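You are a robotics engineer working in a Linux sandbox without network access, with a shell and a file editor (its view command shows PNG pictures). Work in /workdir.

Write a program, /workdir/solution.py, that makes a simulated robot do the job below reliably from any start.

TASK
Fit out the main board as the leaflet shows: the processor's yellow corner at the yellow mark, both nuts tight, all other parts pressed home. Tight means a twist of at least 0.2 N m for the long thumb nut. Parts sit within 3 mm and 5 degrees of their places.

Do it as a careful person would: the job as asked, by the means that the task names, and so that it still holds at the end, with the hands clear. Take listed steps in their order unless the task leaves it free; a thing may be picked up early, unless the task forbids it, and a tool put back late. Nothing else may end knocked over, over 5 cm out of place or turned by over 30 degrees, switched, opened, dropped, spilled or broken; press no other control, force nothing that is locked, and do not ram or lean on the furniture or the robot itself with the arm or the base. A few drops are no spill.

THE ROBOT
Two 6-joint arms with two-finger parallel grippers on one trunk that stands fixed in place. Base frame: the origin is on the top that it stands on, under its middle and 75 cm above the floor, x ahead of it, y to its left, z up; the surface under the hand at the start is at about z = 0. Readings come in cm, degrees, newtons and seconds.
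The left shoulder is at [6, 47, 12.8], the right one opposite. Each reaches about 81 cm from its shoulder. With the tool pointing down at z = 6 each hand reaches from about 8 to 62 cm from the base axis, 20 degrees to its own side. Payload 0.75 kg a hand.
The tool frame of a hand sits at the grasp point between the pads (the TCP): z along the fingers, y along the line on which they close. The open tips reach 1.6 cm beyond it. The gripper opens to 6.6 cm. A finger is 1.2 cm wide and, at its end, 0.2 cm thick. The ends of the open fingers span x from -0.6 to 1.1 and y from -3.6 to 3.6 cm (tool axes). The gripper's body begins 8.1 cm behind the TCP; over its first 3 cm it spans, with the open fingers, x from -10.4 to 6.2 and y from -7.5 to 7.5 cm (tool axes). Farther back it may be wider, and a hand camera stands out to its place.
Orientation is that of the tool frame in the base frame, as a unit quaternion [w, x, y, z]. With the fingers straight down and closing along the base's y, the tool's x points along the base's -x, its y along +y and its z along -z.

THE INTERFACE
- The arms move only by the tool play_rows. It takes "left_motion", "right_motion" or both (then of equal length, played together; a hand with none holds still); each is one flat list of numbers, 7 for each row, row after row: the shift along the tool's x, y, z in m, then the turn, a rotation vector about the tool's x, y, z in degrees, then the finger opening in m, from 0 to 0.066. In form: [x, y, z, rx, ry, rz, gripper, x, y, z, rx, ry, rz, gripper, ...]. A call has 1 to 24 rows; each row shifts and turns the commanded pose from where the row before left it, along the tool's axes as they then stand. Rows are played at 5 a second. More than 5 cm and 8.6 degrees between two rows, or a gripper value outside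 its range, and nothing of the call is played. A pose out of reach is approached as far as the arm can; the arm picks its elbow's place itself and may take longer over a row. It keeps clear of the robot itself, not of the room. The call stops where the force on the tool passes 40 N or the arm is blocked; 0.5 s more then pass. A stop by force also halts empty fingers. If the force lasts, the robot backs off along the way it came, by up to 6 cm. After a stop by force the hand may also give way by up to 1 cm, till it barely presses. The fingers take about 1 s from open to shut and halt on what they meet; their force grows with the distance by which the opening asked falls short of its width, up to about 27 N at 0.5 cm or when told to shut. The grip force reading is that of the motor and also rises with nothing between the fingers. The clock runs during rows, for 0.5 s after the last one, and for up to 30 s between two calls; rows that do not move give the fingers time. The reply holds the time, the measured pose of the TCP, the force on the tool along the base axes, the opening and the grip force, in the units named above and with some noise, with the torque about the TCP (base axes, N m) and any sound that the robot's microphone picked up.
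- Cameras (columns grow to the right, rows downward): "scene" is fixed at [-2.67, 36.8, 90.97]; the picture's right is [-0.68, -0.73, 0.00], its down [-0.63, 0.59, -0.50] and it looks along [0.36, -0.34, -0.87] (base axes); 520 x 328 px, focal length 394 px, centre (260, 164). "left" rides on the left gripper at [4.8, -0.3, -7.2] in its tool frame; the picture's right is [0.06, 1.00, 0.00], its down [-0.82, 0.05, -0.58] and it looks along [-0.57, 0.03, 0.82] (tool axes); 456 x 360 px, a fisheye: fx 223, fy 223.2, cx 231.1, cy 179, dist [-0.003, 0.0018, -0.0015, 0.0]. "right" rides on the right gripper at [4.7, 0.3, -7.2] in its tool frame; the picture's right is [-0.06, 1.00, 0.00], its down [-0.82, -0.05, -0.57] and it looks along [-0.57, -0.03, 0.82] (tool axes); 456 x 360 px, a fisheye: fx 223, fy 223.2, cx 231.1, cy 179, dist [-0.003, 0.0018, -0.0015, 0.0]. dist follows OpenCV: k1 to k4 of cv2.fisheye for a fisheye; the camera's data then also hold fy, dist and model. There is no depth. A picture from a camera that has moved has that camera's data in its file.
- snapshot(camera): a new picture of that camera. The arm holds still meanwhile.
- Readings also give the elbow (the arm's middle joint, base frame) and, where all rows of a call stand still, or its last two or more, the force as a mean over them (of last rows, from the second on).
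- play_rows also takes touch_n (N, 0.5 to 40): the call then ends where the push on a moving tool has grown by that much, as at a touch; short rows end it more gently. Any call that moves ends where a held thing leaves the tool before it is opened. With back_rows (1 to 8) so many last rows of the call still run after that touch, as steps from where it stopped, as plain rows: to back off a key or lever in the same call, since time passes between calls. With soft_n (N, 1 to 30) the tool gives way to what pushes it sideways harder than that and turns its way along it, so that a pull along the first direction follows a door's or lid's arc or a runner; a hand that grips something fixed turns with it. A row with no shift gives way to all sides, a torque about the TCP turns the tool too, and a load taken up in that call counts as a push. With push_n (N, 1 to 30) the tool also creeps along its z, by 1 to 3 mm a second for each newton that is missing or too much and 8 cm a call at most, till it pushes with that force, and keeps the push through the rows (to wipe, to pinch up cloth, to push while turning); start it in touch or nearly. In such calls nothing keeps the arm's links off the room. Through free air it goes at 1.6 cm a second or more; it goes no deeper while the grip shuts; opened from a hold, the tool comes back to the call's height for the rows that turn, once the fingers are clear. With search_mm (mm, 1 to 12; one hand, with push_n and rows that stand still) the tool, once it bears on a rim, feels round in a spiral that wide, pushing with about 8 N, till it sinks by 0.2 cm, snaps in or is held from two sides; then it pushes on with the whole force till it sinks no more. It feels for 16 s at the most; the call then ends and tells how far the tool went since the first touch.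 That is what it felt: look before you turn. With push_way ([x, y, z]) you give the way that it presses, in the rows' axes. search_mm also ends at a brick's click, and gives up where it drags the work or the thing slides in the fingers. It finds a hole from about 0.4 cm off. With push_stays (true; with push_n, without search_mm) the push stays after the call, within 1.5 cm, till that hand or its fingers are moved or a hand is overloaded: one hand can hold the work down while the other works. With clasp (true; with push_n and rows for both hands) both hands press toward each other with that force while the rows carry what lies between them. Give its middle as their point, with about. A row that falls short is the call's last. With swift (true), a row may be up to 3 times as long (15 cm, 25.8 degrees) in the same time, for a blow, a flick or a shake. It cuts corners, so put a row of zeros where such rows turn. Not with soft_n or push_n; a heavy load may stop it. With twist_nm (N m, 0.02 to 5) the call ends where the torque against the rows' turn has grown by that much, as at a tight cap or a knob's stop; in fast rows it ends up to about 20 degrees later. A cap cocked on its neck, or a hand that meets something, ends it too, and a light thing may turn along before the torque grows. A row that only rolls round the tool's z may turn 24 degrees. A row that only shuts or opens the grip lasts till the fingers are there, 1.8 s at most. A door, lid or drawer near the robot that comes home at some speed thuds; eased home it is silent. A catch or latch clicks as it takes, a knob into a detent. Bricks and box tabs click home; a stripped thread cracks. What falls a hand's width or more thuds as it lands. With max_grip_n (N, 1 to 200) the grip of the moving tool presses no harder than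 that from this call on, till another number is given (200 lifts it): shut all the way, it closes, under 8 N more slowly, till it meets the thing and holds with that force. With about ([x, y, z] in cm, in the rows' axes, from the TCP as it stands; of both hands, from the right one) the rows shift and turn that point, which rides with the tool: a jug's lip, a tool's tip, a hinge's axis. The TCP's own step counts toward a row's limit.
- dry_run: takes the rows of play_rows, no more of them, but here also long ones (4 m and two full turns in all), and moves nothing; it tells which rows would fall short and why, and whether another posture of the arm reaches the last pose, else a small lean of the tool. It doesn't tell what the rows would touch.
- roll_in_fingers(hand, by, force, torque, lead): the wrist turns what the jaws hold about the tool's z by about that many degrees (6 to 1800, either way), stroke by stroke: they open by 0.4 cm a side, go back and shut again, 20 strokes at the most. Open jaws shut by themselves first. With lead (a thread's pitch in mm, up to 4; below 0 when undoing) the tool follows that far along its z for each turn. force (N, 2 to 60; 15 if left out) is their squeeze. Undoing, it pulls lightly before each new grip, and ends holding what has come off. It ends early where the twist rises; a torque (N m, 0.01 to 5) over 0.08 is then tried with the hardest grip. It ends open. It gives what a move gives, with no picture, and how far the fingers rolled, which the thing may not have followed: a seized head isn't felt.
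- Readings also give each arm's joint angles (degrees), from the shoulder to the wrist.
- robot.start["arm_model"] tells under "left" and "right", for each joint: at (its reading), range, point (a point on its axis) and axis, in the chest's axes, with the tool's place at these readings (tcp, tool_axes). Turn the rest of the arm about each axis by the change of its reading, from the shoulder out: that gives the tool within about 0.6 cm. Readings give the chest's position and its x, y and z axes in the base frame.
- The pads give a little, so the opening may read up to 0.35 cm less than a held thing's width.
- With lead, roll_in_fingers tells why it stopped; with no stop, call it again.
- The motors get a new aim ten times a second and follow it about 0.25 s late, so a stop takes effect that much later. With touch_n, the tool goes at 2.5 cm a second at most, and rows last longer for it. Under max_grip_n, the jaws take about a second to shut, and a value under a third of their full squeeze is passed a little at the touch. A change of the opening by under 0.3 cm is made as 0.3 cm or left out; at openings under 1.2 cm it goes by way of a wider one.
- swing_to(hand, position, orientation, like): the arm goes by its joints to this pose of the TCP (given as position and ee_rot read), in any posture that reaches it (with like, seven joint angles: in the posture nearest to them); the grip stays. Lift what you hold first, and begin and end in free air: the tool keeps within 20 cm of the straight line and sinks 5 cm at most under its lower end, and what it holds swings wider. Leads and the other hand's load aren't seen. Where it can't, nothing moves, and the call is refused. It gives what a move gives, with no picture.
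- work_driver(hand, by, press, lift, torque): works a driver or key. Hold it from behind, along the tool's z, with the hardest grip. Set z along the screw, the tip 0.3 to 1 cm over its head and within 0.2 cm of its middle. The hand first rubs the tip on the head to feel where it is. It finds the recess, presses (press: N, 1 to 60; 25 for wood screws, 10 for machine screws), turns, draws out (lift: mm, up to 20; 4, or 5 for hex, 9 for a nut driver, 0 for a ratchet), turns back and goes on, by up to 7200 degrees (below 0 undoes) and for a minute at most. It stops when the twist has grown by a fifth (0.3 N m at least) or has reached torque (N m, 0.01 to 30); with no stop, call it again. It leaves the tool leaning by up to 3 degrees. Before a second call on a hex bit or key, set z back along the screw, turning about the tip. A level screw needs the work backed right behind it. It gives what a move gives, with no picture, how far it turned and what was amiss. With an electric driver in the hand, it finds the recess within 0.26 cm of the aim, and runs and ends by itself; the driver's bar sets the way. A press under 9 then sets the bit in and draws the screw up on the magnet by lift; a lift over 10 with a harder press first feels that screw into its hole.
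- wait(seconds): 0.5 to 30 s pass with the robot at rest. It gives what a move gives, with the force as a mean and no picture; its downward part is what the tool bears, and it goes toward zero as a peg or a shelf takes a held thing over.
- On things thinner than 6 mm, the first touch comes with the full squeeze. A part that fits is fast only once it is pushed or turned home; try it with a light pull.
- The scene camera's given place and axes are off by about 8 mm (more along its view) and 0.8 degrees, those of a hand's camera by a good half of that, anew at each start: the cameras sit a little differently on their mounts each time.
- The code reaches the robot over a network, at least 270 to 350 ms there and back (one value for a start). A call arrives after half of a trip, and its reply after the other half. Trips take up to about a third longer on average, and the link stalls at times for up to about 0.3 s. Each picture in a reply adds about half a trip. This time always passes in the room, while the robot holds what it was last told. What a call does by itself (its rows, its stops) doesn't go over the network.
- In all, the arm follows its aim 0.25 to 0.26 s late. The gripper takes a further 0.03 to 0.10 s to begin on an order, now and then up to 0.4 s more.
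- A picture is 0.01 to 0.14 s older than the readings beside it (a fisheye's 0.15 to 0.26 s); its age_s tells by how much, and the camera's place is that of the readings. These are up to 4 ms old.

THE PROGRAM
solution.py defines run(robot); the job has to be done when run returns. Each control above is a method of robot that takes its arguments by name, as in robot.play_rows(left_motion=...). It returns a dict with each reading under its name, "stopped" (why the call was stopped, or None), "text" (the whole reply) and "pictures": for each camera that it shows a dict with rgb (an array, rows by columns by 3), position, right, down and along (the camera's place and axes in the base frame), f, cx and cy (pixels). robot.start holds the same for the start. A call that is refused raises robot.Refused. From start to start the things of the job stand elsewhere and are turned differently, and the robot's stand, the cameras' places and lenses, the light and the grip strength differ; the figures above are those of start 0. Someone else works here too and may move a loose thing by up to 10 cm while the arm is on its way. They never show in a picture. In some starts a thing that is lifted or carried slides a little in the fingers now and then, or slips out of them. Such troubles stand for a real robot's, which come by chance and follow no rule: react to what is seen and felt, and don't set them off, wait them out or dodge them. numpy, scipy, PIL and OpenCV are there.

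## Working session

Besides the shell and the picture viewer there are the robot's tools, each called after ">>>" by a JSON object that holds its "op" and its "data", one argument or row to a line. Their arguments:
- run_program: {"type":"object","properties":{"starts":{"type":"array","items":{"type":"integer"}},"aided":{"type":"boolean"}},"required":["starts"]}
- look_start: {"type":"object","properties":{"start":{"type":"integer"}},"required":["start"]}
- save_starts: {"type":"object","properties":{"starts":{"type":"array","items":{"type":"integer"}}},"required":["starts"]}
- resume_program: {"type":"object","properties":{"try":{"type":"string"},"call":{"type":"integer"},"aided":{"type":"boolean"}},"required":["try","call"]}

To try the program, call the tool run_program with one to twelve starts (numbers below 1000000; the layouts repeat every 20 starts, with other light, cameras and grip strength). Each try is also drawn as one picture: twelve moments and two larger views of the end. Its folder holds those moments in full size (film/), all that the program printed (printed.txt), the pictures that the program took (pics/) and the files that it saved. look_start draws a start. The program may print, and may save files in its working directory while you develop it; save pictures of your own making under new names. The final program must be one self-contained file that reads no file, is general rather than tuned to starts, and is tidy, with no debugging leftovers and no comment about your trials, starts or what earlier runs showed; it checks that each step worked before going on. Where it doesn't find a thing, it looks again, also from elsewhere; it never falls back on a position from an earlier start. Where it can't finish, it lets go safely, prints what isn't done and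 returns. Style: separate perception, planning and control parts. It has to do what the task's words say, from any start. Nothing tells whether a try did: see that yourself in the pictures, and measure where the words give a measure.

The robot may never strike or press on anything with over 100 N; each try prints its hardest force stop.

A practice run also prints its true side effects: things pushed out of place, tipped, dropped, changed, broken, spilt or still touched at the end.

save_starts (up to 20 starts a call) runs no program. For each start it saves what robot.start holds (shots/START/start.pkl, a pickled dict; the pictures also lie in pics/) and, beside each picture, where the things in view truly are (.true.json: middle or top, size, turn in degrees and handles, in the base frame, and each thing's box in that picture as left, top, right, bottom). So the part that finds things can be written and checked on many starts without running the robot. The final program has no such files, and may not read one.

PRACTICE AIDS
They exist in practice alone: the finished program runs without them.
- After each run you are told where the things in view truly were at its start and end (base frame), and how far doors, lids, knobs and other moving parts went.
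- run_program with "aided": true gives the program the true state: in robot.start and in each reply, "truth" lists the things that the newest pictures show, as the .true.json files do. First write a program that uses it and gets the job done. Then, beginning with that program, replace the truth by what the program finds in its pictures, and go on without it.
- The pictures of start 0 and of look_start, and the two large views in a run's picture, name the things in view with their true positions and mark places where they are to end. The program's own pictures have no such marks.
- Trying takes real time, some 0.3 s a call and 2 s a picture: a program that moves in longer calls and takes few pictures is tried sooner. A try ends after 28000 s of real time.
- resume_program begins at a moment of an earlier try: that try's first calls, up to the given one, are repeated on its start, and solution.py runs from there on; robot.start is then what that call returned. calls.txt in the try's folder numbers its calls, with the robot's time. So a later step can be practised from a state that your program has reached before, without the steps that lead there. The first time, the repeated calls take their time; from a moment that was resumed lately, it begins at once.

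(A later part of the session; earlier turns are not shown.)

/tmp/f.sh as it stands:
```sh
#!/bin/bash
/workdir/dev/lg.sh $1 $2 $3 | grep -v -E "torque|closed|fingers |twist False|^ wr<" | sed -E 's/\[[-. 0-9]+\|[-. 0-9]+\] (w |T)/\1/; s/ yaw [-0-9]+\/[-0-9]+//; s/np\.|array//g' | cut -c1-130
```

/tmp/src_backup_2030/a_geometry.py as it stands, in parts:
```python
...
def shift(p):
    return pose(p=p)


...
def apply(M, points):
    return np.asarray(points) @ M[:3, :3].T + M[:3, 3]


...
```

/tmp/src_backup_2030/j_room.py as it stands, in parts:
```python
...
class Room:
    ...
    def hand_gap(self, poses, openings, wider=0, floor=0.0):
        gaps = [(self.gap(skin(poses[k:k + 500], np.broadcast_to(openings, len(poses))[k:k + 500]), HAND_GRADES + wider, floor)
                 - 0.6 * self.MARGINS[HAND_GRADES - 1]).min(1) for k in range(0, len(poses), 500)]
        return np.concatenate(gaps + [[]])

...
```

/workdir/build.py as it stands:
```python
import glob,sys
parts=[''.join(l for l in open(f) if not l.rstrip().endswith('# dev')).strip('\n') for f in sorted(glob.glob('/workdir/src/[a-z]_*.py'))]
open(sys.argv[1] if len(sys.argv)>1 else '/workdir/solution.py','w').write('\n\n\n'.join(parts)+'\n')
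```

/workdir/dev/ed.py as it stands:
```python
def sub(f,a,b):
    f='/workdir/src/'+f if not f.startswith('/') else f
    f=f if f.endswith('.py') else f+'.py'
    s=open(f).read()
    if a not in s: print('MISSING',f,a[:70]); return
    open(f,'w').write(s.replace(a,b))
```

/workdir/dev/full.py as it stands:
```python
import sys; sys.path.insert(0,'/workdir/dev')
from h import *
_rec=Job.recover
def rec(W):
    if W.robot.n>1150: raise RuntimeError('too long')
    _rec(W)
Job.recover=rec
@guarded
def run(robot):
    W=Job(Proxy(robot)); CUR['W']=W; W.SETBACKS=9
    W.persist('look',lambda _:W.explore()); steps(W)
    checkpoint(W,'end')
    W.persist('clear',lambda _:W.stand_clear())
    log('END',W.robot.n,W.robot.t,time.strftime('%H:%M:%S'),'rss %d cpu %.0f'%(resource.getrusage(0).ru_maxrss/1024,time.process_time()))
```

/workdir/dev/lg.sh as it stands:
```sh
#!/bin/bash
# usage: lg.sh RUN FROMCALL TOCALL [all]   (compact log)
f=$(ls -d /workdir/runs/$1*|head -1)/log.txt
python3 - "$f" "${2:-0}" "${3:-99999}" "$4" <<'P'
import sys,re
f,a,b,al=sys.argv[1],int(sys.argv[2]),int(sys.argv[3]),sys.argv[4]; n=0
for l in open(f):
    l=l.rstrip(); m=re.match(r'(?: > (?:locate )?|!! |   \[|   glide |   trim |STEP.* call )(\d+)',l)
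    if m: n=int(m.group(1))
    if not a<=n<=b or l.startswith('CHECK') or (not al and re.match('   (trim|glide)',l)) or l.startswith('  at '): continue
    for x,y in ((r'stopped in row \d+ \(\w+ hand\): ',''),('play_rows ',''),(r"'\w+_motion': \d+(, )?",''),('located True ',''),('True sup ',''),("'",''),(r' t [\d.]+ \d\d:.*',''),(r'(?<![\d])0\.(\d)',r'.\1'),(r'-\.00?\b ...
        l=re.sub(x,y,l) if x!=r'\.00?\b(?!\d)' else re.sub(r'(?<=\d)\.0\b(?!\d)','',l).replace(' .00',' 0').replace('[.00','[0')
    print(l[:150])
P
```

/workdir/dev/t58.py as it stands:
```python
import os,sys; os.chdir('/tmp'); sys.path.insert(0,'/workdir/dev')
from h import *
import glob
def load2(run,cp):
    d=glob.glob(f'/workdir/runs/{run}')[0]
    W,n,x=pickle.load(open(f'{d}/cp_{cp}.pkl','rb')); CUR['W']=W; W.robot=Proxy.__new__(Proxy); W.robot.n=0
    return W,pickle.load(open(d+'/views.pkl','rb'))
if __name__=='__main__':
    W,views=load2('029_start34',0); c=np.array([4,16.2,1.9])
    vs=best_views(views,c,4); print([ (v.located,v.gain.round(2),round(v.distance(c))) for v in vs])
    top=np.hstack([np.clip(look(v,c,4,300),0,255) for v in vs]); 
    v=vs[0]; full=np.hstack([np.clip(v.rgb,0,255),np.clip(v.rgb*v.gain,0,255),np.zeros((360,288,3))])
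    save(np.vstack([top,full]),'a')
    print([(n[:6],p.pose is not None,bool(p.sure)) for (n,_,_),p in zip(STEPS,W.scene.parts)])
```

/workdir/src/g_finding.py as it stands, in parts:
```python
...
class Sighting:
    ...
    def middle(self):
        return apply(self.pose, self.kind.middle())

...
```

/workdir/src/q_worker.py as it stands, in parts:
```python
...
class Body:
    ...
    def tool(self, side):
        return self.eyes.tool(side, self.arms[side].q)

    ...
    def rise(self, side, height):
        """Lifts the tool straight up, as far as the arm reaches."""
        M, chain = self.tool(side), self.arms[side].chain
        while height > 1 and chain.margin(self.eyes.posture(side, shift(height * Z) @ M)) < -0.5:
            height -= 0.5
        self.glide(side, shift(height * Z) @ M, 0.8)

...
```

View /workdir/v/a.png

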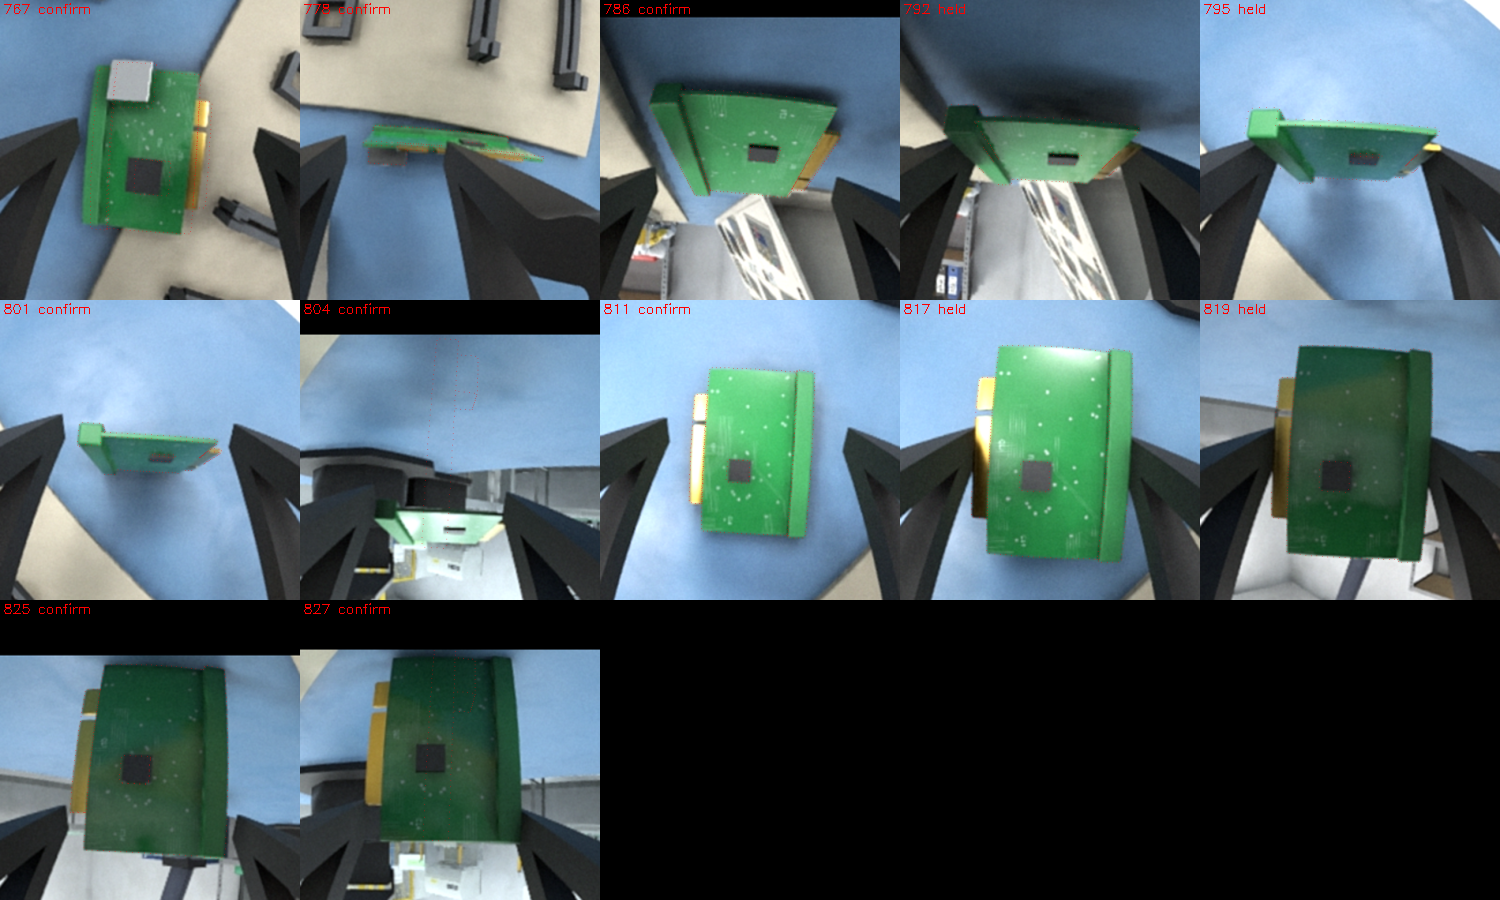

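```bash
cd /workdir/dev; python3 - <<'E'
from ed import sub
sub('q_worker','''            load = apply(load, looks_of(self.hold.part.kind).outline + self.hold.part.kind.middle())
''','''            load = apply(load, looks_of(self.hold.part.kind).outline + self.hold.part.kind.middle())
        else:
            self.get_clear(side)
''')
sub('q_worker','''    def swing(self, side, goal):''','''    def get_clear(self, side):
        """Raises an empty hand till nothing stands between its fingers or in their way as they open."""
        arm, room, heights = self.arms[side], self.room(), np.arange(0, 9.0, 1.5)
        tools = np.array([shift(height * Z) @ self.tool(side) for height in heights])
        gaps = np.min([room.hand_gap(tools, opening, 0) for opening in np.linspace(0, max(arm.width, arm.opening), 6)], axis=0)
        if gaps[0] < 0:
            wanted, arm.opening = arm.opening, min(arm.width, WIDEST)
            self.rise(side, heights[np.argmax(np.r_[gaps[:-1] > 0.5, True])])
            arm.opening = wanted

    def swing(self, side, goal):''')
E
/tmp/f.sh 029_start27 822 895 | head -40; for a in "21 625 640" "22 682 695" "31 858 872" "35 215 230"; do set -- $a; echo == $1; ./lg.sh 029_start$1 $2 $3 all | sed -E 's/ yaw [-0-9]+\/[-0-9]+//' | cut -c1-140 | head -12; done; grep -n "limit" ../runs/029_start21/log.txt | cut -c1-100
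```

```text
 wr> [-.39 .03 .33 | .2 1 -.1]
!! 826 red card: did not go into its socket
 held1 True m 1.04 1.07 w .69 T[-.82 .39 -.25] tilt 2/2
 > 828 inspect
 held2 True m 1.41 1.41 w .69 T[-.74 .18 -.02] tilt 52/52
 > 832 seat l w.8 t1 c1.2
 held1 True m 1.11 1.15 w .69 T[-.88 .23 -.05] tilt 1/1
 wr> [-.25 .30 .49 | .5 .9 .4]
 held1 True m .99 .99 w .69 T[-.97 .45 -.05] tilt 3/0
!! 843 red card: did not go into its socket
 held1 True m .99 1.07 w .67 T[-.93 .51 -.16] tilt 3/0
 > 845 inspect
 held2 True m 1.41 1.43 w .67 T[-.74 .27 -.11] tilt 57/56
 > 849 seat l w.8 t4 c4.2
 held1 True m 1.10 1.07 w .69 T[-.88 .30 .03] tilt 2/2
 wr> [-.21 .14 .37 | .1 .7 .3]
 bore 12 to [-.28 .01 .07 | -.5 .8 .1]
 [861] heard: snap
 bore 18 to True
 [863] heard: pop
 confirm False False T[-1.06 .37 -3.23] tilt 12/1
!! 864 red card: is not where it should be
 > locate 864 [-3.558 7.069 3. ]
 find 2 views None
 find 4 views (([-3.24, 2.29, 6.51]), ([.2 , .65, .74]), True_, T[-.84 .29 .01] tilt 43/43)
 > 872 pick r w.8 t43 c10.5
 > 872 shove r w.0 t20lo c24 @-6.8,7.6 up[.2, .6, .7]
 confirm ok T[-.84 .29 0] tilt 43/43
 held1 True m 1.05 1.11 w .69 T[-.81 .35 -.03] tilt 40/43
 > 883 hand l w.8 t45 c8.5
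 held1 True m 1.14 1.31 w .69 T[-.69 .10 .17] tilt 44/43
!! 890 red card: the hand was held up
!! 892 red card: the hand was held up
 held1 False m .46 1.11 w .67 T[-.62 .75 1.98] tilt 13/39
 > 894 inspect
 held2 True m -.10 1.33 w .67 T[-.73 .15 0] tilt 74/74
== 21
 [625] heard: snap
 bore 18 to [-.10 .03 -.14 | .0 .8 0] True
 glide 627 err [.11 .22 -.17 | .1 .4 .3] F [-.3, .2, -8]
STEP 16 green card call 627
 > 627 pick l w5.4 t1 c8.2
 confirm ok [.02 -.02 0 | -.6 -.6 -.4] T[.06 0 -.03] tilt 90/90
 glide 630 err [-.76 0 -.42 | -.7 1.1 .6] F [2.5, -1.1, 4.4]
 glide 631 err [-.85 .23 -.62 | .1 1.8 -.2] F [-4.1, 1.6, 3.3]
 [632] the force on the tool passed its limit at 40 N (the readings are from after the stop); SYNC
!! 633 green card: the fingers did not meet as they should
 glide 634 err [.39 .21 -.50 | .1 1 -1.8] F [-1.2, -1.2, -8.8]
 > locate 634 [ .065 31.504 1.575]
== 22
 glide 682 err [-.22 -.02 .20 | .3 -.6 .0] F [1.1, 2.6, -6.7]
STEP 15 red card call 682
 > 682 pick l w4.8 t3 c9.1
 confirm ok [.01 0 .01 | -.2 .2 .2] T[-.09 .11 -.01] tilt 87/87
 glide 686 err [-.21 .40 -.22 | .1 .8 .4] F [-.5, .2, 5.4]
 glide 687 err [-.56 .46 -.40 | .3 1 -.3] F [2.1, -.8, 6.3]
!! 689 red card: the fingers did not meet as they should
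 glide 690 err [-.68 .35 -.37 | -.2 .9 .4] F [.8, -.5, -7.3]
 > locate 690 [ .713 23.811 1.495]
 find 2 views (array([ 1.34, 23.56, 1.48]), array([-0. , -1. , .05]), np.True_, T[.04 -.04 -.02] tilt 87/87)
 > 694 pick l w1.8 t33lo c8.2
 confirm ok [0 0 -.01 | .0 .0 -.1] T[.04 -.04 -.03] tilt 87/87
== 31
 glide 860 err [-.13 .04 -.23 | 0 .3 0] F [-4.1, .3, 2.7]
 glide 861 err [.15 .08 .13 | .1 -.2 .2] F [.2, 1, 4.7]
 glide 862 err [.10 .03 .12 | 0 -.2 0] F [1.2, .8, 4.3]
 glide 863 err [-.08 .03 -.02 | .0 .2 .0] F [2.1, -.3, 3.5]
!! 865 green card: the fingers did not meet as they should
 glide 866 err [.08 .11 .03 | .1 0 .1] F [.7, -.8, -8.1]
 > locate 866 [ 2.593 30.322 2.435]
 find 2 views (array([ 2.69, 30.22, 1.93]), array([.18, .91, .38]), np.True_, T[.59 -.08 -.07] tilt 67/68)
 > 870 pick l w4.8 t25 c9.4
 > 870 shove l w.0 t0 c15.9 @3.5,29.4 up[.2, .9, .4]
 confirm ok [0 .01 0 | .1 .2 .2] T[.60 -.08 -.08] tilt 67/68
== 35
 trim 215 [-.06 .02 .62 | -3 -2.7 -8.4]
 wr< [-.06 .02 .62 | -3.1 -2.5 -2.4]
 [217] heard: snap
 wr> [-.12 .02 0 | -1 .2 5.4] True
 glide 219 err [-.29 -.05 -.18 | -1.3 .2 -1.3] F [.0, .3, -7.5]
STEP 2 chipset cooler call 219
 > 219 pick l w2.4 t0 c3.8
 confirm ok noloc [.01 0 0 | .6 .4 -.1] T[.06 -.03 -.04] tilt 90/90
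!! 223 chipset cooler: the hand was held up
 glide 224 err [.06 -.55 .04 | -2.4 -1.4 2.3] F [1.1, -.2, -7]
 > locate 224 [16.856 19.767 1.159]
 find 2 views (array([16.87, 19.75, 1.16]), array([-.01, 1. , -0. ]), np.True_, T[.07 .05 -.04] tilt 90/90)
575:   [632] play_rows {'left_motion': 2} stopped in row 1 (left hand): the force on the tool passed
```

```bash
cd /workdir; sed -n '/def tighten/,$p' src/s_fitting.py; cp dev/full.py solution.py; python3 build.py /tmp/sol.py; python3 -m pyflakes /tmp/sol.py 2>&1 | head; cd /tmp && python3 -c "
import sys; sys.path.insert(0,'/workdir/dev')
from t58 import *
W,v=load2('029_start22',16); print(W.arms['left'].width)
W.rise=lambda s,h:print('rise',h)
t0=time.time(); W.get_clear('left'); W.get_clear('right'); print(time.time()-t0)
"
```

```text
    def tighten(self, side, site):
        """Turns the gripped nut on in small steps, since a stop on torque springs back; tells whether it bears the full twist."""
        arm, torques = self.arms[side], []
        while len(torques) < 9 and arm.q[5] < arm.chain.high[5] - 0.12 and arm.width > 1.9:
            if not arm.play([arm.neutral(self.orbit(side, site, arm.q[5] + 0.1)[-1])], 3):
                break
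            torques.append(arm.torque())
            if torques[-1] > TIGHT or (len(torques) > 2 and min(torques[-3:]) > SLIPPING):
                return arm.width > 1.9
            if len(torques) > 2 and max(torques[-3:]) < FREE:
                break
        return False

    def start_thread(self, site):
        """Presses the held nut on its stud and gives it its first turn."""
        side, pivot = self.hold.side, apply(self.hold.carried(np.eye(4)), 2.0 * Z)
        arm, self.hold = self.arms[side], None
        arm.twist(self.orbit(side, site, arm.chain.high[5] - 0.15, pivot) + arm.give(6), SEATED)

    def screw_on(self, side, part, site):
        """Turns a nut, which the hand holds or straddles, stroke by stroke till it is tight."""
        arm, maybe_down = self.arms[side], self.hold is None
        part.pose = site
        part.doubt()
        if self.hold:
            self.start_thread(site)
        for _ in range(14):
            if arm.opening != NUT_OPENING:
                arm.opening = NUT_OPENING
                arm.play([arm.neutral(arm.q)], 2)
            self.straddle(side, site)
            arm.unwind(self.orbit(side, site, arm.chain.low[5] + 0.15), SEATED)
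            self.straddle(side, site)
            arm.opening = 0.0
            if maybe_down:
                arm.grip(0.0)
            else:
                maybe_down = arm.twist(self.orbit(side, site, arm.chain.high[5] - 0.15) + arm.give(2), SEATED) or arm.torque() > FREE
            part.fast = maybe_down and self.tighten(side, site)
            if arm.width < 1.9 or part.fast:
                break
            maybe_down = maybe_down and arm.q[5] > arm.chain.high[5] - 0.45
        arm.grip(NUT_OPENING)
python3.13: No module named pyflakes
1.58
0.07854557037353516
```

>>> {"op": "run_program", "data": {
  "starts": [40,44,46,49,50,52,53,54,56,57,58,59],
  "aided": true
}}

```text
start 40: the program ran to its end; ended at 1721 s after 678 calls; force stops 0; side effects: none; picture: runs/031_start40/film.png
truly, at the start (base frame, cm): processor middle [33.6, -16.5, 1.9], turned -90.0 degrees; heat sink middle [47.8, -22.0, 2.3], turned -90.0 degrees; processor fan middle [44.4, -33.2, 1.6], turned 83.0 degrees; long thumb nut middle [42.2, -12.9, 1.8], turned 117.0 degrees; blue memory module middle [28.0, -22.0, 2.6], turned -90.0 degrees; long thumb nut middle [40.0, -19.7, 2.7], turned -90.0 degrees; blue memory module middle [23.4, -22.0, 2.6], turned -90.0 degrees; green network card middle [49.5, 32.8, 2.4], turned -168.0 degrees; red sound card middle [40.7, 27.3, 1.5], turned 84.0 degrees; chipset cooler middle [54.4, 10.9, 1.1], turned 148.0 degrees; black beeper middle [34.7, 19.7, 1.5], turned 50.0 degrees; orange firmware module middle [34.6, 32.6, 1.5], turned -106.0 degrees; purple security module middle [47.8, 26.5, 1.5], turned -114.0 degrees; teal flash module middle [53.7, 20.1, 0.8], turned 39.0 degrees; yellow loopback plug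 middle [15.2, 14.1, 0.6], turned -133.0 degrees; yellow loopback plug middle [22.1, 5.0, 1.4], turned 77.0 degrees
truly, at the end (base frame, cm): heat sink middle [39.6, -1.6, 5.4], turned -90.0 degrees; processor fan middle [39.6, -1.6, 7.3], turned -90.0 degrees; long thumb nut middle [39.7, 3.5, 6.3], turned -19.0 degrees; blue memory module middle [32.8, -1.5, 4.9], turned -90.0 degrees; long thumb nut middle [39.7, -6.5, 6.3], turned 124.0 degrees; blue memory module middle [30.0, -1.5, 4.8], turned -90.0 degrees; green network card middle [34.0, 13.0, 5.9], turned -90.0 degrees; red sound card middle [34.0, 10.0, 5.9], turned -90.0 degrees; chipset cooler middle [37.9, 7.0, 4.2], turned 90.0 degrees; black beeper middle [31.5, 7.7, 4.2], turned 92.0 degrees; orange firmware module middle [44.1, 13.4, 4.3], turned 90.0 degrees; purple security module middle [44.1, 10.2, 4.3], turned 90.0 degrees; teal flash module middle [44.0, 7.0, 4.3], turned 90.0 degrees; yellow loopback plug middle [45.6, -1.5, 4.7], turned 90.0 degrees; yellow loopback plug middle [45.6, 2.2, 4.7], turned 90.0 degrees; white loopback plug middle [45.6, -5.2, 4.7], turned 90.0 degrees

start 44: the program ran to its end; ended at 1721 s after 669 calls; force stops 0; side effects: none; picture: runs/031_start44/film.png
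truly, at the start (base frame, cm): processor middle [33.6, -21.5, 1.9], turned -90.0 degrees; heat sink middle [48.0, -33.5, 2.3], turned 73.0 degrees; processor fan middle [37.2, -30.7, 1.6], turned -113.0 degrees; long thumb nut middle [42.2, -18.9, 1.8], turned 65.0 degrees; blue memory module middle [28.0, -27.0, 2.6], turned -90.0 degrees; long thumb nut middle [40.0, -24.7, 2.7], turned -90.0 degrees; blue memory module middle [23.4, -27.0, 2.6], turned -90.0 degrees; green network card middle [52.1, 26.6, 1.5], turned -4.0 degrees; red sound card middle [39.2, 22.0, 1.5], turned 104.0 degrees; chipset cooler middle [43.5, 14.0, 1.9], turned -172.0 degrees; black beeper middle [54.5, 14.2, 0.7], turned -84.0 degrees; orange firmware module middle [44.7, 29.2, 1.5], turned 132.0 degrees; purple security module middle [32.0, 21.8, 1.5], turned -13.0 degrees; teal flash module middle [28.8, 17.3, 1.5], turned 18.0 degrees; yellow loopback plug middle [29.6, 29.1, 1.4], turned -112.0 degrees; yellow loopback plug middle [23.3, 17.1, 1.4], turned -135.0 degrees
truly, at the end (base frame, cm): heat sink middle [39.7, -6.5, 5.4], turned 90.0 degrees; processor fan middle [39.7, -6.5, 7.3], turned 90.0 degrees; long thumb nut middle [39.7, -11.6, 6.3], turned 176.0 degrees; blue memory module middle [32.8, -6.6, 4.8], turned -90.0 degrees; long thumb nut middle [39.7, -1.6, 6.3], turned 128.0 degrees; blue memory module middle [30.0, -6.6, 4.8], turned -90.0 degrees; green network card middle [34.0, 7.9, 5.9], turned -90.0 degrees; red sound card middle [34.0, 4.9, 5.9], turned -90.0 degrees; chipset cooler middle [37.9, 1.9, 4.2], turned 89.0 degrees; black beeper middle [31.5, 2.6, 4.2], turned 91.0 degrees; orange firmware module middle [44.1, 8.3, 4.3], turned 90.0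 degrees; yellow loopback plug middle [45.6, -2.9, 4.7], turned 89.0 degrees; white antistatic t-shirt middle [34.8, -52.1, 4.3], its own corners (two of the hem, then the upper outer ends) [[22.3, -52.7, 0.9], [36.8, -50.4, 0.2], [25.1, -62.6, 0.3], [26.6, -45.8, 0.1]], the middle of its top edge [47.5, -54.9, 1.3], 13% lying open; folded white t-shirt middle [37.7, 53.4, 2.9], turned -89.0 degrees; folded white t-shirt middle [39.5, 52.7, 0.9], turned -91.0 degrees; bare main board middle [37.5, -2.1, 3.2], turned -90.0 degrees

start 46: the program ran to its end; ended at 1805 s after 679 calls; force stops 0; side effects: none; picture: runs/031_start46/film.png
truly, at the start (base frame, cm): processor middle [33.6, -16.5, 1.9], turned -90.0 degrees; heat sink middle [49.8, -26.8, 2.3], turned 113.0 degrees; processor fan middle [38.6, -31.8, 1.6], turned 155.0 degrees; long thumb nut middle [41.6, -14.1, 1.8], turned -126.0 degrees; blue memory module middle [28.0, -22.0, 2.6], turned -90.0 degrees; long thumb nut middle [40.0, -19.7, 2.7], turned -90.0 degrees; blue memory module middle [23.4, -22.0, 2.6], turned -90.0 degrees; green network card middle [44.5, 36.0, 3.7], turned -90.0 degrees; red sound card middle [45.0, 28.7, 1.5], turned -20.0 degrees; chipset cooler middle [54.1, 25.7, 1.2], turned -73.0 degrees; black beeper middle [29.1, 20.2, 1.5], turned -111.0 degrees; orange firmware module middle [38.0, 27.6, 1.5], turned 146.0 degrees; purple security module middle [53.4, 35.5, 0.9], turned -31.0 degrees; teal flash module middle [37.2, 20.0, 1.5], turned 99.0 degrees; yellow loopback plug middle [26.4, 38.6, 1.4], turned 18.0 degrees; yellow loopback plug middle [15.6, 8.5, 0.6], turned 75.0 degrees
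truly, at the end (base frame, cm): heat sink middle [39.7, -1.5, 5.4], turned -90.0 degrees; processor fan middle [39.7, -1.5, 7.3], turned 90.0 degrees; long thumb nut middle [39.7, -6.5, 6.3], turned 166.0 degrees; blue memory module middle [32.8, -1.5, 4.8], turned -90.0 degrees; long thumb nut middle [39.7, 3.5, 6.3], turned 22.0 degrees; blue memory module middle [30.0, -1.5, 4.8], turned -90.0 degrees; green network card middle [34.0, 12.9, 5.9], turned -90.0 degrees; red sound card middle [34.0, 10.0, 5.9], turned -90.0 degrees; chipset cooler middle [37.9, 7.0, 4.2], turned -179.0 degrees; black beeper middle [31.5, 7.7, 4.2], turned 90.0 degrees; orange firmware module middle [44.1, 13.4, 4.3], turned 90.0 degrees; teal flash module middle [44.1, 7.0, 4.3], turned 90.0 degrees; yellow loopback plug middle [45.6, 2.3, 4.7], turned 90.0 degrees; white loopback plug middle [45.6, -5.1, 4.7], turned -90.0 degrees; white antistatic t-shirt middle [34.8, -47.1, 4.3], its own corners (two of the hem, then the upper outer ends) [[22.3, -47.7, 0.9], [36.8, -45.4, 0.2], [25.1, -57.6, 0.3], [26.6, -40.8, 0.1]], the middle of its top edge [47.5, -49.9, 1.3], 13% lying open; folded white t-shirt middle [37.7, 58.4, 2.9], turned -89.0 degrees

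start 49: the program ran to its end; ended at 1977 s after 812 calls; force stops 0; side effects: none; picture: runs/031_start49/film.png
truly, at the start (base frame, cm): processor middle [33.6, -16.5, 1.9], turned -90.0 degrees; heat sink middle [47.8, -22.0, 2.3], turned -90.0 degrees; processor fan middle [33.0, -27.6, 1.6], turned -19.0 degrees; long thumb nut middle [40.0, -14.5, 2.7], turned -90.0 degrees; blue memory module middle [28.0, -22.0, 2.6], turned -90.0 degrees; long thumb nut middle [40.0, -19.7, 2.7], turned -90.0 degrees; blue memory module middle [23.4, -22.0, 2.6], turned -90.0 degrees; green network card middle [51.3, 35.7, 1.5], turned 149.0 degrees; red sound card middle [44.5, 30.5, 3.7], turned -90.0 degrees; chipset cooler middle [43.8, 20.0, 2.0], turned 37.0 degrees; black beeper middle [50.9, 12.9, 1.5], turned -112.0 degrees; orange firmware module middle [35.8, 33.3, 1.5], turned -176.0 degrees; purple security module middle [42.9, 26.5, 1.5], turned -68.0 degrees; teal flash module middle [52.6, 24.8, 1.3], turned 12.0 degrees; yellow loopback plug middle [20.5, 24.5, 1.4], turned -38.0 degrees; yellow loopback plug middle [23.3, 10.5, 1.4], turned 86.0 degrees
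truly, at the end (base frame, cm): heat sink middle [39.7, -1.4, 5.4], turned -90.0 degrees; processor fan middle [39.7, -1.4, 7.3], turned -90.0 degrees; long thumb nut middle [39.6, 3.6, 6.3], turned 155.0 degrees; blue memory module middle [32.8, -1.4, 4.9], turned -90.0 degrees; long thumb nut middle [39.7, -6.4, 6.3], turned 124.0 degrees; blue memory module middle [30.0, -1.5, 4.8], turned -90.0 degrees; green network card middle [33.9, 13.0, 5.9], turned -90.0 degrees; red sound card middle [33.9, 10.0, 5.9], turned -90.0 degrees; chipset cooler middle [37.8, 7.1, 4.2], turned 1.0 degrees; black beeper middle [31.4, 7.8, 4.2], turned 94.0 degrees; orange firmware module middle [44.0, 13.5, 4.3], turned 90.0 degrees; purple security module middle [44.0, 10.3, 4.3], turned 91.0 degrees; teal flash module middle [44.0, 7.1, 4.3], turned 90.0 degrees; yellow loopback plug middle [45.6, -1.3, 4.7], turned 90.0 degrees; yellow loopback plug middle [45.5, 2.4, 4.7], turned 90.0 degrees; white loopback plug middle [45.6, -5.0, 4.7], turned 90.0 degrees

start 50: the program ran to its end; ended at 2027 s after 824 calls; force stops 0; side effects: none; picture: runs/031_start50/film.png
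truly, at the start (base frame, cm): processor middle [33.6, -16.5, 1.9], turned -90.0 degrees; heat sink middle [47.8, -22.0, 2.3], turned -90.0 degrees; processor fan middle [33.9, -27.2, 1.6], turned -123.0 degrees; long thumb nut middle [40.0, -14.5, 2.7], turned -90.0 degrees; blue memory module middle [28.0, -22.0, 2.6], turned -90.0 degrees; long thumb nut middle [38.8, -19.8, 1.8], turned 71.0 degrees; blue memory module middle [23.4, -22.0, 2.6], turned -90.0 degrees; green network card middle [53.0, 35.0, 1.3], turned 25.0 degrees; red sound card middle [34.4, 27.5, 1.6], turned 124.0 degrees; chipset cooler middle [54.3, 15.2, 1.2], turned 83.0 degrees; black beeper middle [44.4, 24.4, 1.5], turned -29.0 degrees; orange firmware module middle [43.9, 32.2, 1.7], turned 90.0 degrees; purple security module middle [53.4, 27.6, 0.8], turned 11.0 degrees; teal flash module middle [29.8, 19.4, 1.5], turned -132.0 degrees; yellow loopback plug middle [19.2, 13.3, 1.1], turned -40.0 degrees; yellow loopback plug middle [21.9, 16.8, 1.4], turned -136.0 degrees
truly, at the end (base frame, cm): heat sink middle [39.6, -1.6, 5.4], turned -90.0 degrees; processor fan middle [39.6, -1.6, 7.3], turned 180.0 degrees; blue memory module middle [32.8, -1.5, 4.8], turned -90.0 degrees; long thumb nut middle [39.7, -6.5, 6.3], turned 147.0 degrees; blue memory module middle [30.0, -1.5, 4.8], turned -90.0 degrees; green network card middle [33.9, 13.0, 6.0], turned -90.0 degrees; red sound card middle [34.0, 10.0, 5.9], turned -90.0 degrees; chipset cooler middle [37.9, 7.0, 4.2], turned -1.0 degrees; black beeper middle [31.5, 7.7, 4.2], turned 89.0 degrees; orange firmware module middle [44.1, 13.4, 4.3], turned 90.0 degrees; yellow loopback plug middle [45.6, 2.2, 4.7], turned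 90.0 degrees; yellow loopback plug middle [45.6, -1.5, 4.7], turned 90.0 degrees; white loopback plug middle [45.6, -5.2, 4.7], turned 90.0 degrees; white antistatic t-shirt middle [34.8, -47.1, 4.3], its own corners (two of the hem, then the upper outer ends) [[22.3, -47.7, 0.9], [36.8, -45.4, 0.2], [25.1, -57.6, 0.3], [26.6, -40.8, 0.1]], the middle of its top edge [47.5, -49.9, 1.3], 13% lying open; folded white t-shirt middle [37.7, 58.4, 2.9], turned -89.0 degrees; folded white t-shirt middle [39.5, 57.7, 0.9], turned -91.0 degrees

start 52: the program ran to its end; ended at 2796 s after 1153 calls; force stops 2, the hardest at 40 N; side effects: mb network is still touched; picture: runs/031_start52/film.png
truly, at the start (base frame, cm): processor middle [33.6, -26.5, 1.9], turned -90.0 degrees; heat sink middle [51.4, -37.9, 2.3], turned -125.0 degrees; processor fan middle [38.8, -40.6, 1.6], turned 5.0 degrees; long thumb nut middle [42.0, -24.9, 1.8], turned -93.0 degrees; blue memory module middle [28.0, -32.0, 2.6], turned -90.0 degrees; long thumb nut middle [40.0, -29.7, 2.7], turned -90.0 degrees; blue memory module middle [23.4, -32.0, 2.6], turned -90.0 degrees; green network card middle [39.3, 30.2, 0.8], turned -151.0 degrees; red sound card middle [50.7, 18.6, 1.5], turned -49.0 degrees; chipset cooler middle [53.3, 11.4, 1.1], turned -50.0 degrees; black beeper middle [34.4, 10.4, 1.5], turned -65.0 degrees; orange firmware module middle [39.6, 23.1, 1.5], turned -160.0 degrees; purple security module middle [51.9, 25.1, 1.5], turned 16.0 degrees; teal flash module middle [39.9, 9.0, 1.5], turned -103.0 degrees; yellow loopback plug middle [12.9, 27.0, 0.6], turned -35.0 degrees; yellow loopback plug middle [18.0, 19.8, 0.6], turned -24.0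 degrees
truly, at the end (base frame, cm): heat sink middle [40.0, -11.4, 5.4], turned -89.0 degrees; processor fan middle [40.0, -11.4, 7.3], turned -89.0 degrees; long thumb nut middle [39.8, -6.4, 6.3], turned 114.0 degrees; blue memory module middle [33.0, -11.5, 4.8], turned -89.0 degrees; long thumb nut middle [40.0, -16.4, 6.3], turned 41.0 degrees; blue memory module middle [30.2, -11.5, 4.8], turned -89.0 degrees; green network card middle [33.8, 3.0, 6.2], turned -89.0 degrees; red sound card middle [34.0, 0.0, 6.0], turned -89.0 degrees; chipset cooler middle [38.0, -2.9, 4.2], turned -89.0 degrees; black beeper middle [31.6, -2.3, 4.2], turned 88.0 degrees; orange firmware module middle [44.1, 3.5, 4.3], turned 90.0 degrees; purple security module middle [44.1, 0.3, 4.3], turned 91.0 degrees; teal flash module middle [44.2, -2.9, 4.3], turned 91.0 degrees; yellow loopback plug middle [45.8, -7.7, 4.7], turned 91.0 degrees; yellow loopback plug middle [45.8, -11.3, 4.7], turned 91.0 degrees; white loopback plug middle [45.8, -15.0, 4.7], turned 91.0 degrees

start 53: the program ran to its end; ended at 1802 s after 712 calls; force stops 0; side effects: none; picture: runs/031_start53/film.png
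truly, at the start (base frame, cm): processor middle [33.6, -16.5, 1.9], turned -90.0 degrees; heat sink middle [45.4, -28.4, 2.3], turned 30.0 degrees; processor fan middle [34.0, -26.6, 1.6], turned -99.0 degrees; long thumb nut middle [40.0, -14.5, 2.7], turned -90.0 degrees; blue memory module middle [28.0, -22.0, 2.6], turned -90.0 degrees; long thumb nut middle [40.0, -19.7, 2.7], turned -90.0 degrees; blue memory module middle [23.4, -22.0, 2.6], turned -90.0 degrees; green network card middle [44.5, 36.0, 3.7], turned -90.0 degrees; red sound card middle [37.5, 33.1, 1.5], turned 152.0 degrees; chipset cooler middle [30.5, 23.1, 1.9], turned -91.0 degrees; black beeper middle [54.3, -3.3, 0.7], turned 10.0 degrees; orange firmware module middle [31.9, 32.5, 1.5], turned 13.0 degrees; purple security module middle [53.2, 26.6, 0.8], turned 0.0 degrees; teal flash module middle [37.8, 25.6, 1.5], turned 3.0 degrees; yellow loopback plug middle [19.6, 21.6, 1.3], turned -111.0 degrees; yellow loopback plug middle [20.5, 1.1, 1.4], turned -164.0 degrees
truly, at the end (base frame, cm): heat sink middle [39.6, -1.6, 5.4], turned -90.0 degrees; processor fan middle [39.6, -1.6, 7.3], turned 180.0 degrees; long thumb nut middle [39.7, 3.5, 6.3], turned -137.0 degrees; blue memory module middle [32.8, -1.5, 4.8], turned -90.0 degrees; long thumb nut middle [39.7, -6.5, 6.3], turned 123.0 degrees; blue memory module middle [30.0, -1.5, 4.8], turned -90.0 degrees; green network card middle [34.0, 13.0, 5.9], turned -90.0 degrees; red sound card middle [34.0, 9.9, 6.0], turned -90.0 degrees; chipset cooler middle [37.9, 7.0, 4.2], turned 1.0 degrees; black beeper middle [31.5, 7.7, 4.2], turned 93.0 degrees; orange firmware module middle [44.1, 13.4, 4.3], turned 90.0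 degrees; purple security module middle [44.1, 10.2, 4.3], turned 90.0 degrees; teal flash module middle [44.1, 7.0, 4.3], turned 90.0 degrees; yellow loopback plug middle [45.6, -1.5, 4.7], turned 90.0 degrees; yellow loopback plug middle [45.6, 2.2, 4.7], turned 90.0 degrees; white loopback plug middle [45.6, -5.2, 4.7], turned 90.0 degrees

start 54: the program ran to its end; ended at 2003 s after 808 calls; force stops 0; side effects: none; picture: runs/031_start54/film.png
truly, at the start (base frame, cm): processor middle [33.6, -26.5, 1.9], turned -90.0 degrees; heat sink middle [53.6, -37.2, 2.1], turned -113.0 degrees; processor fan middle [37.8, -41.1, 1.6], turned -120.0 degrees; long thumb nut middle [38.8, -25.4, 1.8], turned 115.0 degrees; blue memory module middle [28.0, -32.0, 2.6], turned -90.0 degrees; long thumb nut middle [43.1, -27.9, 1.8], turned 96.0 degrees; blue memory module middle [23.4, -32.0, 2.6], turned -90.0 degrees; green network card middle [44.5, 26.0, 3.7], turned -90.0 degrees; red sound card middle [44.5, 20.5, 3.7], turned -90.0 degrees; chipset cooler middle [41.5, 9.2, 1.9], turned 72.0 degrees; black beeper middle [55.9, 11.7, 0.7], turned 27.0 degrees; orange firmware module middle [37.4, 23.3, 1.5], turned -137.0 degrees; purple security module middle [51.5, 20.9, 1.5], turned 15.0 degrees; teal flash module middle [51.2, 8.7, 1.5], turned -27.0 degrees; yellow loopback plug middle [11.7, -7.9, 0.6], turned 84.0 degrees; yellow loopback plug middle [22.0, 4.1, 1.4], turned -155.0 degrees
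truly, at the end (base frame, cm): heat sink middle [39.9, -11.6, 5.4], turned -90.0 degrees; processor fan middle [39.9, -11.6, 7.3], turned -180.0 degrees; long thumb nut middle [39.9, -16.6, 6.3], turned 86.0 degrees; blue memory module middle [33.0, -11.6, 4.8], turned -90.0 degrees; long thumb nut middle [39.8, -6.6, 6.3], turned 35.0 degrees; blue memory module middle [30.2, -11.7, 4.8], turned -90.0 degrees; green network card middle [34.1, 2.8, 5.9], turned -90.0 degrees; red sound card middle [34.1, -0.2, 5.9], turned -90.0 degrees; chipset cooler middle [38.0, -3.1, 4.2], turned 90.0 degrees; black beeper middle [31.6, -2.5, 4.2], turned 91.0 degrees; orange firmware module middle [44.2, 3.3, 4.3], turned 90.0 degrees; purple security module middle [44.2, 0.1, 4.3], turned 90.0 degrees; teal flash module middle [44.2, -3.1, 4.3], turned 91.0 degrees; yellow loopback plug middle [45.8, -11.6, 4.7], turned 90.0 degrees; yellow loopback plug middle [45.7, -7.9, 4.7], turned 90.0 degrees; white loopback plug middle [45.8, -15.4, 4.7], turned -90.0 degrees

start 56: the program ran to its end; ended at 2012 s after 803 calls; force stops 0; side effects: none; picture: runs/031_start56/film.png
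truly, at the start (base frame, cm): processor middle [33.6, -16.5, 1.9], turned -90.0 degrees; heat sink middle [52.3, -30.5, 2.3], turned 20.0 degrees; processor fan middle [37.4, -25.7, 1.6], turned 89.0 degrees; long thumb nut middle [44.8, -15.2, 1.8], turned -127.0 degrees; blue memory module middle [28.0, -22.0, 2.6], turned -90.0 degrees; long thumb nut middle [40.3, -18.4, 1.8], turned 160.0 degrees; blue memory module middle [23.4, -22.0, 2.6], turned -90.0 degrees; green network card middle [47.6, 33.4, 2.7], turned 98.0 degrees; red sound card middle [51.4, 27.3, 1.7], turned 15.0 degrees; chipset cooler middle [55.0, 4.9, 1.1], turned -131.0 degrees; black beeper middle [53.5, 20.2, 0.7], turned 96.0 degrees; orange firmware module middle [41.5, 27.5, 1.5], turned -113.0 degrees; purple security module middle [34.0, 38.0, 1.5], turned 110.0 degrees; teal flash module middle [53.6, -3.7, 1.2], turned -22.0 degrees; yellow loopback plug middle [20.1, 23.2, 1.4], turned 74.0 degrees; yellow loopback plug middle [20.9, 9.4, 1.4], turned -117.0 degrees
truly, at the end (base frame, cm): heat sink middle [39.7, -1.5, 5.4], turned 90.0 degrees; processor fan middle [39.7, -1.5, 7.3], turned 0.0 degrees; long thumb nut middle [39.7, 3.5, 6.3], turned -25.0 degrees; blue memory module middle [32.8, -1.5, 4.8], turned -90.0 degrees; long thumb nut middle [39.7, -6.5, 6.3], turned 170.0 degrees; blue memory module middle [30.0, -1.5, 4.9], turned -90.0 degrees; green network card middle [34.0, 13.0, 5.9], turned -90.0 degrees; red sound card middle [33.9, 9.9, 6.0], turned -90.0 degrees; chipset cooler middle [37.9, 7.0, 4.2], turned -180.0 degrees; black beeper middle [31.5, 7.7, 4.2], turned 89.0 degrees; orange firmware module middle [44.1, 13.4, 4.3], turned 90.0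 degrees; purple security module middle [44.1, 10.2, 4.3], turned 90.0 degrees; yellow loopback plug middle [45.6, 2.2, 4.7], turned 88.0 degrees; white antistatic t-shirt middle [34.8, -47.1, 4.3], its own corners (two of the hem, then the upper outer ends) [[22.3, -47.7, 0.9], [36.8, -45.4, 0.2], [25.1, -57.6, 0.3], [26.6, -40.8, 0.1]], the middle of its top edge [47.5, -49.9, 1.3], 13% lying open; folded white t-shirt middle [37.7, 58.4, 2.9], turned -89.0 degrees; folded white t-shirt middle [39.5, 57.7, 0.9], turned -91.0 degrees

start 57: the program ran to its end; ended at 1881 s after 755 calls; force stops 0; side effects: none; picture: runs/031_start57/film.png
truly, at the start (base frame, cm): processor middle [33.6, -26.5, 1.9], turned -90.0 degrees; heat sink middle [47.9, -39.6, 2.3], turned -173.0 degrees; processor fan middle [33.9, -38.8, 1.6], turned -45.0 degrees; long thumb nut middle [40.0, -24.5, 2.7], turned -90.0 degrees; blue memory module middle [28.0, -32.0, 2.6], turned -90.0 degrees; long thumb nut middle [40.0, -29.7, 2.7], turned -90.0 degrees; blue memory module middle [23.4, -32.0, 2.6], turned -90.0 degrees; green network card middle [50.1, 28.7, 1.7], turned -96.0 degrees; red sound card middle [44.5, 20.5, 3.7], turned -90.0 degrees; chipset cooler middle [54.0, 14.8, 1.1], turned -29.0 degrees; black beeper middle [50.2, -10.1, 1.5], turned -118.0 degrees; orange firmware module middle [30.8, 18.9, 1.5], turned 5.0 degrees; purple security module middle [45.5, 17.3, 1.5], turned 101.0 degrees; teal flash module middle [30.3, 14.1, 1.5], turned -159.0 degrees; yellow loopback plug middle [19.4, 23.8, 1.2], turned -74.0 degrees; yellow loopback plug middle [22.2, -3.5, 1.4], turned 99.0 degrees
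truly, at the end (base frame, cm): heat sink middle [40.2, -11.1, 5.4], turned -90.0 degrees; processor fan middle [40.2, -11.1, 7.3], turned -180.0 degrees; long thumb nut middle [40.2, -6.0, 6.3], turned 137.0 degrees; blue memory module middle [33.3, -11.0, 4.8], turned -89.0 degrees; long thumb nut middle [40.3, -16.0, 6.3], turned 45.0 degrees; blue memory module middle [30.5, -11.1, 4.8], turned -89.0 degrees; green network card middle [34.4, 3.5, 5.9], turned -89.0 degrees; red sound card middle [34.4, 0.4, 5.9], turned -89.0 degrees; chipset cooler middle [38.3, -2.5, 4.2], turned -89.0 degrees; black beeper middle [31.9, -1.8, 4.2], turned 0.0 degrees; orange firmware module middle [44.4, 4.0, 4.3], turned 91.0 degrees; purple security module middle [44.5, 0.8, 4.3], turned 91.0 degrees; yellow loopback plug middle [46.1, -10.9, 4.7], turned 91.0 degrees; yellow loopback plug middle [46.1, -7.2, 4.7], turned 91.0 degrees; white loopback plug middle [46.1, -14.7, 4.7], turned -90.0 degrees; folded white t-shirt middle [37.7, 48.4, 2.9], turned -89.0 degrees

start 58: the program ran to its end; ended at 1743 s after 691 calls; force stops 0; side effects: none; picture: runs/031_start58/film.png
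truly, at the start (base frame, cm): processor middle [33.6, -6.5, 1.9], turned -90.0 degrees; heat sink middle [50.2, -13.5, 2.3], turned -81.0 degrees; processor fan middle [34.4, -19.6, 1.6], turned -145.0 degrees; long thumb nut middle [40.0, -4.5, 2.7], turned -90.0 degrees; blue memory module middle [28.0, -12.0, 2.6], turned -90.0 degrees; long thumb nut middle [40.0, -9.7, 2.7], turned -90.0 degrees; blue memory module middle [23.4, -12.0, 2.6], turned -90.0 degrees; green network card middle [44.5, 46.0, 3.7], turned -90.0 degrees; red sound card middle [54.2, 44.4, 1.3], turned 0.0 degrees; chipset cooler middle [46.0, 29.7, 1.9], turned 86.0 degrees; black beeper middle [50.1, 32.2, 1.5], turned -117.0 degrees; orange firmware module middle [31.0, 42.7, 1.5], turned -25.0 degrees; purple security module middle [35.7, 47.1, 1.5], turned -66.0 degrees; teal flash module middle [52.8, 3.8, 1.2], turned -18.0 degrees; yellow loopback plug middle [25.0, 30.3, 1.4], turned 2.0 degrees; yellow loopback plug middle [13.6, 6.9, 0.6], turned -12.0 degrees
truly, at the end (base frame, cm): heat sink middle [39.5, 8.4, 5.4], turned -91.0 degrees; processor fan middle [39.5, 8.4, 7.3], turned 89.0 degrees; long thumb nut middle [39.6, 13.5, 6.3], turned -172.0 degrees; blue memory module middle [32.6, 8.5, 4.8], turned -90.0 degrees; long thumb nut middle [39.5, 3.5, 6.3], turned -25.0 degrees; blue memory module middle [29.8, 8.5, 4.8], turned -90.0 degrees; green network card middle [33.9, 23.0, 6.0], turned -90.0 degrees; red sound card middle [33.9, 20.0, 5.9], turned -90.0 degrees; chipset cooler middle [37.8, 17.0, 4.2], turned 89.0 degrees; black beeper middle [31.4, 17.8, 4.2], turned -2.0 degrees; orange firmware module middle [44.0, 23.4, 4.3], turned 89.0 degrees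; purple security module middle [44.0, 20.2, 4.3], turned 90.0 degrees; teal flash module middle [44.0, 17.0, 4.3], turned -90.0 degrees; yellow loopback plug middle [45.4, 8.5, 4.7], turned 90.0 degrees; yellow loopback plug middle [45.5, 12.2, 4.7], turned 89.0 degrees; white loopback plug middle [45.4, 4.7, 4.7], turned 90.0 degrees

start 59: the program ran to its end; ended at 2604 s after 1076 calls; force stops 1, the hardest at 40 N; side effects: none; picture: runs/031_start59/film.png
truly, at the start (base frame, cm): processor middle [33.6, -26.5, 1.9], turned -90.0 degrees; heat sink middle [52.5, -36.4, 2.2], turned 135.0 degrees; processor fan middle [37.4, -40.1, 1.6], turned 167.0 degrees; long thumb nut middle [40.9, -25.7, 1.8], turned -119.0 degrees; blue memory module middle [28.0, -32.0, 2.6], turned -90.0 degrees; long thumb nut middle [40.0, -29.7, 2.7], turned -90.0 degrees; blue memory module middle [23.4, -32.0, 2.6], turned -90.0 degrees; green network card middle [51.2, 24.7, 1.5], turned -34.0 degrees; red sound card middle [39.5, 18.0, 1.5], turned 70.0 degrees; chipset cooler middle [54.2, 7.4, 1.2], turned 9.0 degrees; black beeper middle [50.3, -0.8, 1.5], turned -37.0 degrees; orange firmware module middle [53.9, 18.1, 0.7], turned -156.0 degrees; purple security module middle [31.1, 23.6, 1.5], turned -31.0 degrees; teal flash module middle [31.7, 10.3, 1.5], turned -172.0 degrees; yellow loopback plug middle [25.1, 0.2, 1.4], turned -114.0 degrees; yellow loopback plug middle [15.1, -6.3, 0.6], turned -78.0 degrees
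truly, at the end (base frame, cm): heat sink middle [39.7, -11.6, 5.4], turned -90.0 degrees; processor fan middle [39.7, -11.6, 7.3], turned 90.0 degrees; long thumb nut middle [39.6, -16.6, 6.3], turned -11.0 degrees; blue memory module middle [32.7, -11.6, 4.8], turned -90.0 degrees; long thumb nut middle [39.6, -6.6, 6.3], turned 54.0 degrees; blue memory module middle [29.9, -11.6, 4.8], turned -90.0 degrees; green network card middle [39.5, -31.3, 1.3], turned 95.0 degrees; red sound card middle [34.0, -0.1, 5.9], turned -90.0 degrees; chipset cooler middle [37.9, -3.1, 4.2], turned 1.0 degrees; black beeper middle [31.5, -2.4, 4.2], turned -2.0 degrees; orange firmware module middle [44.1, 3.3, 4.3], turned 90.0 degrees; purple security module middle [44.0, 0.1, 4.3], turned 89.0 degrees; teal flash module middle [44.0, -3.1, 4.3], turned 89.0 degrees; yellow loopback plug middle [45.5, -11.7, 4.7], turned 90.0 degrees; yellow loopback plug middle [45.5, -8.0, 4.8], turned 90.0 degrees; white loopback plug middle [45.5, -15.4, 4.7], turned 90.0 degrees
```

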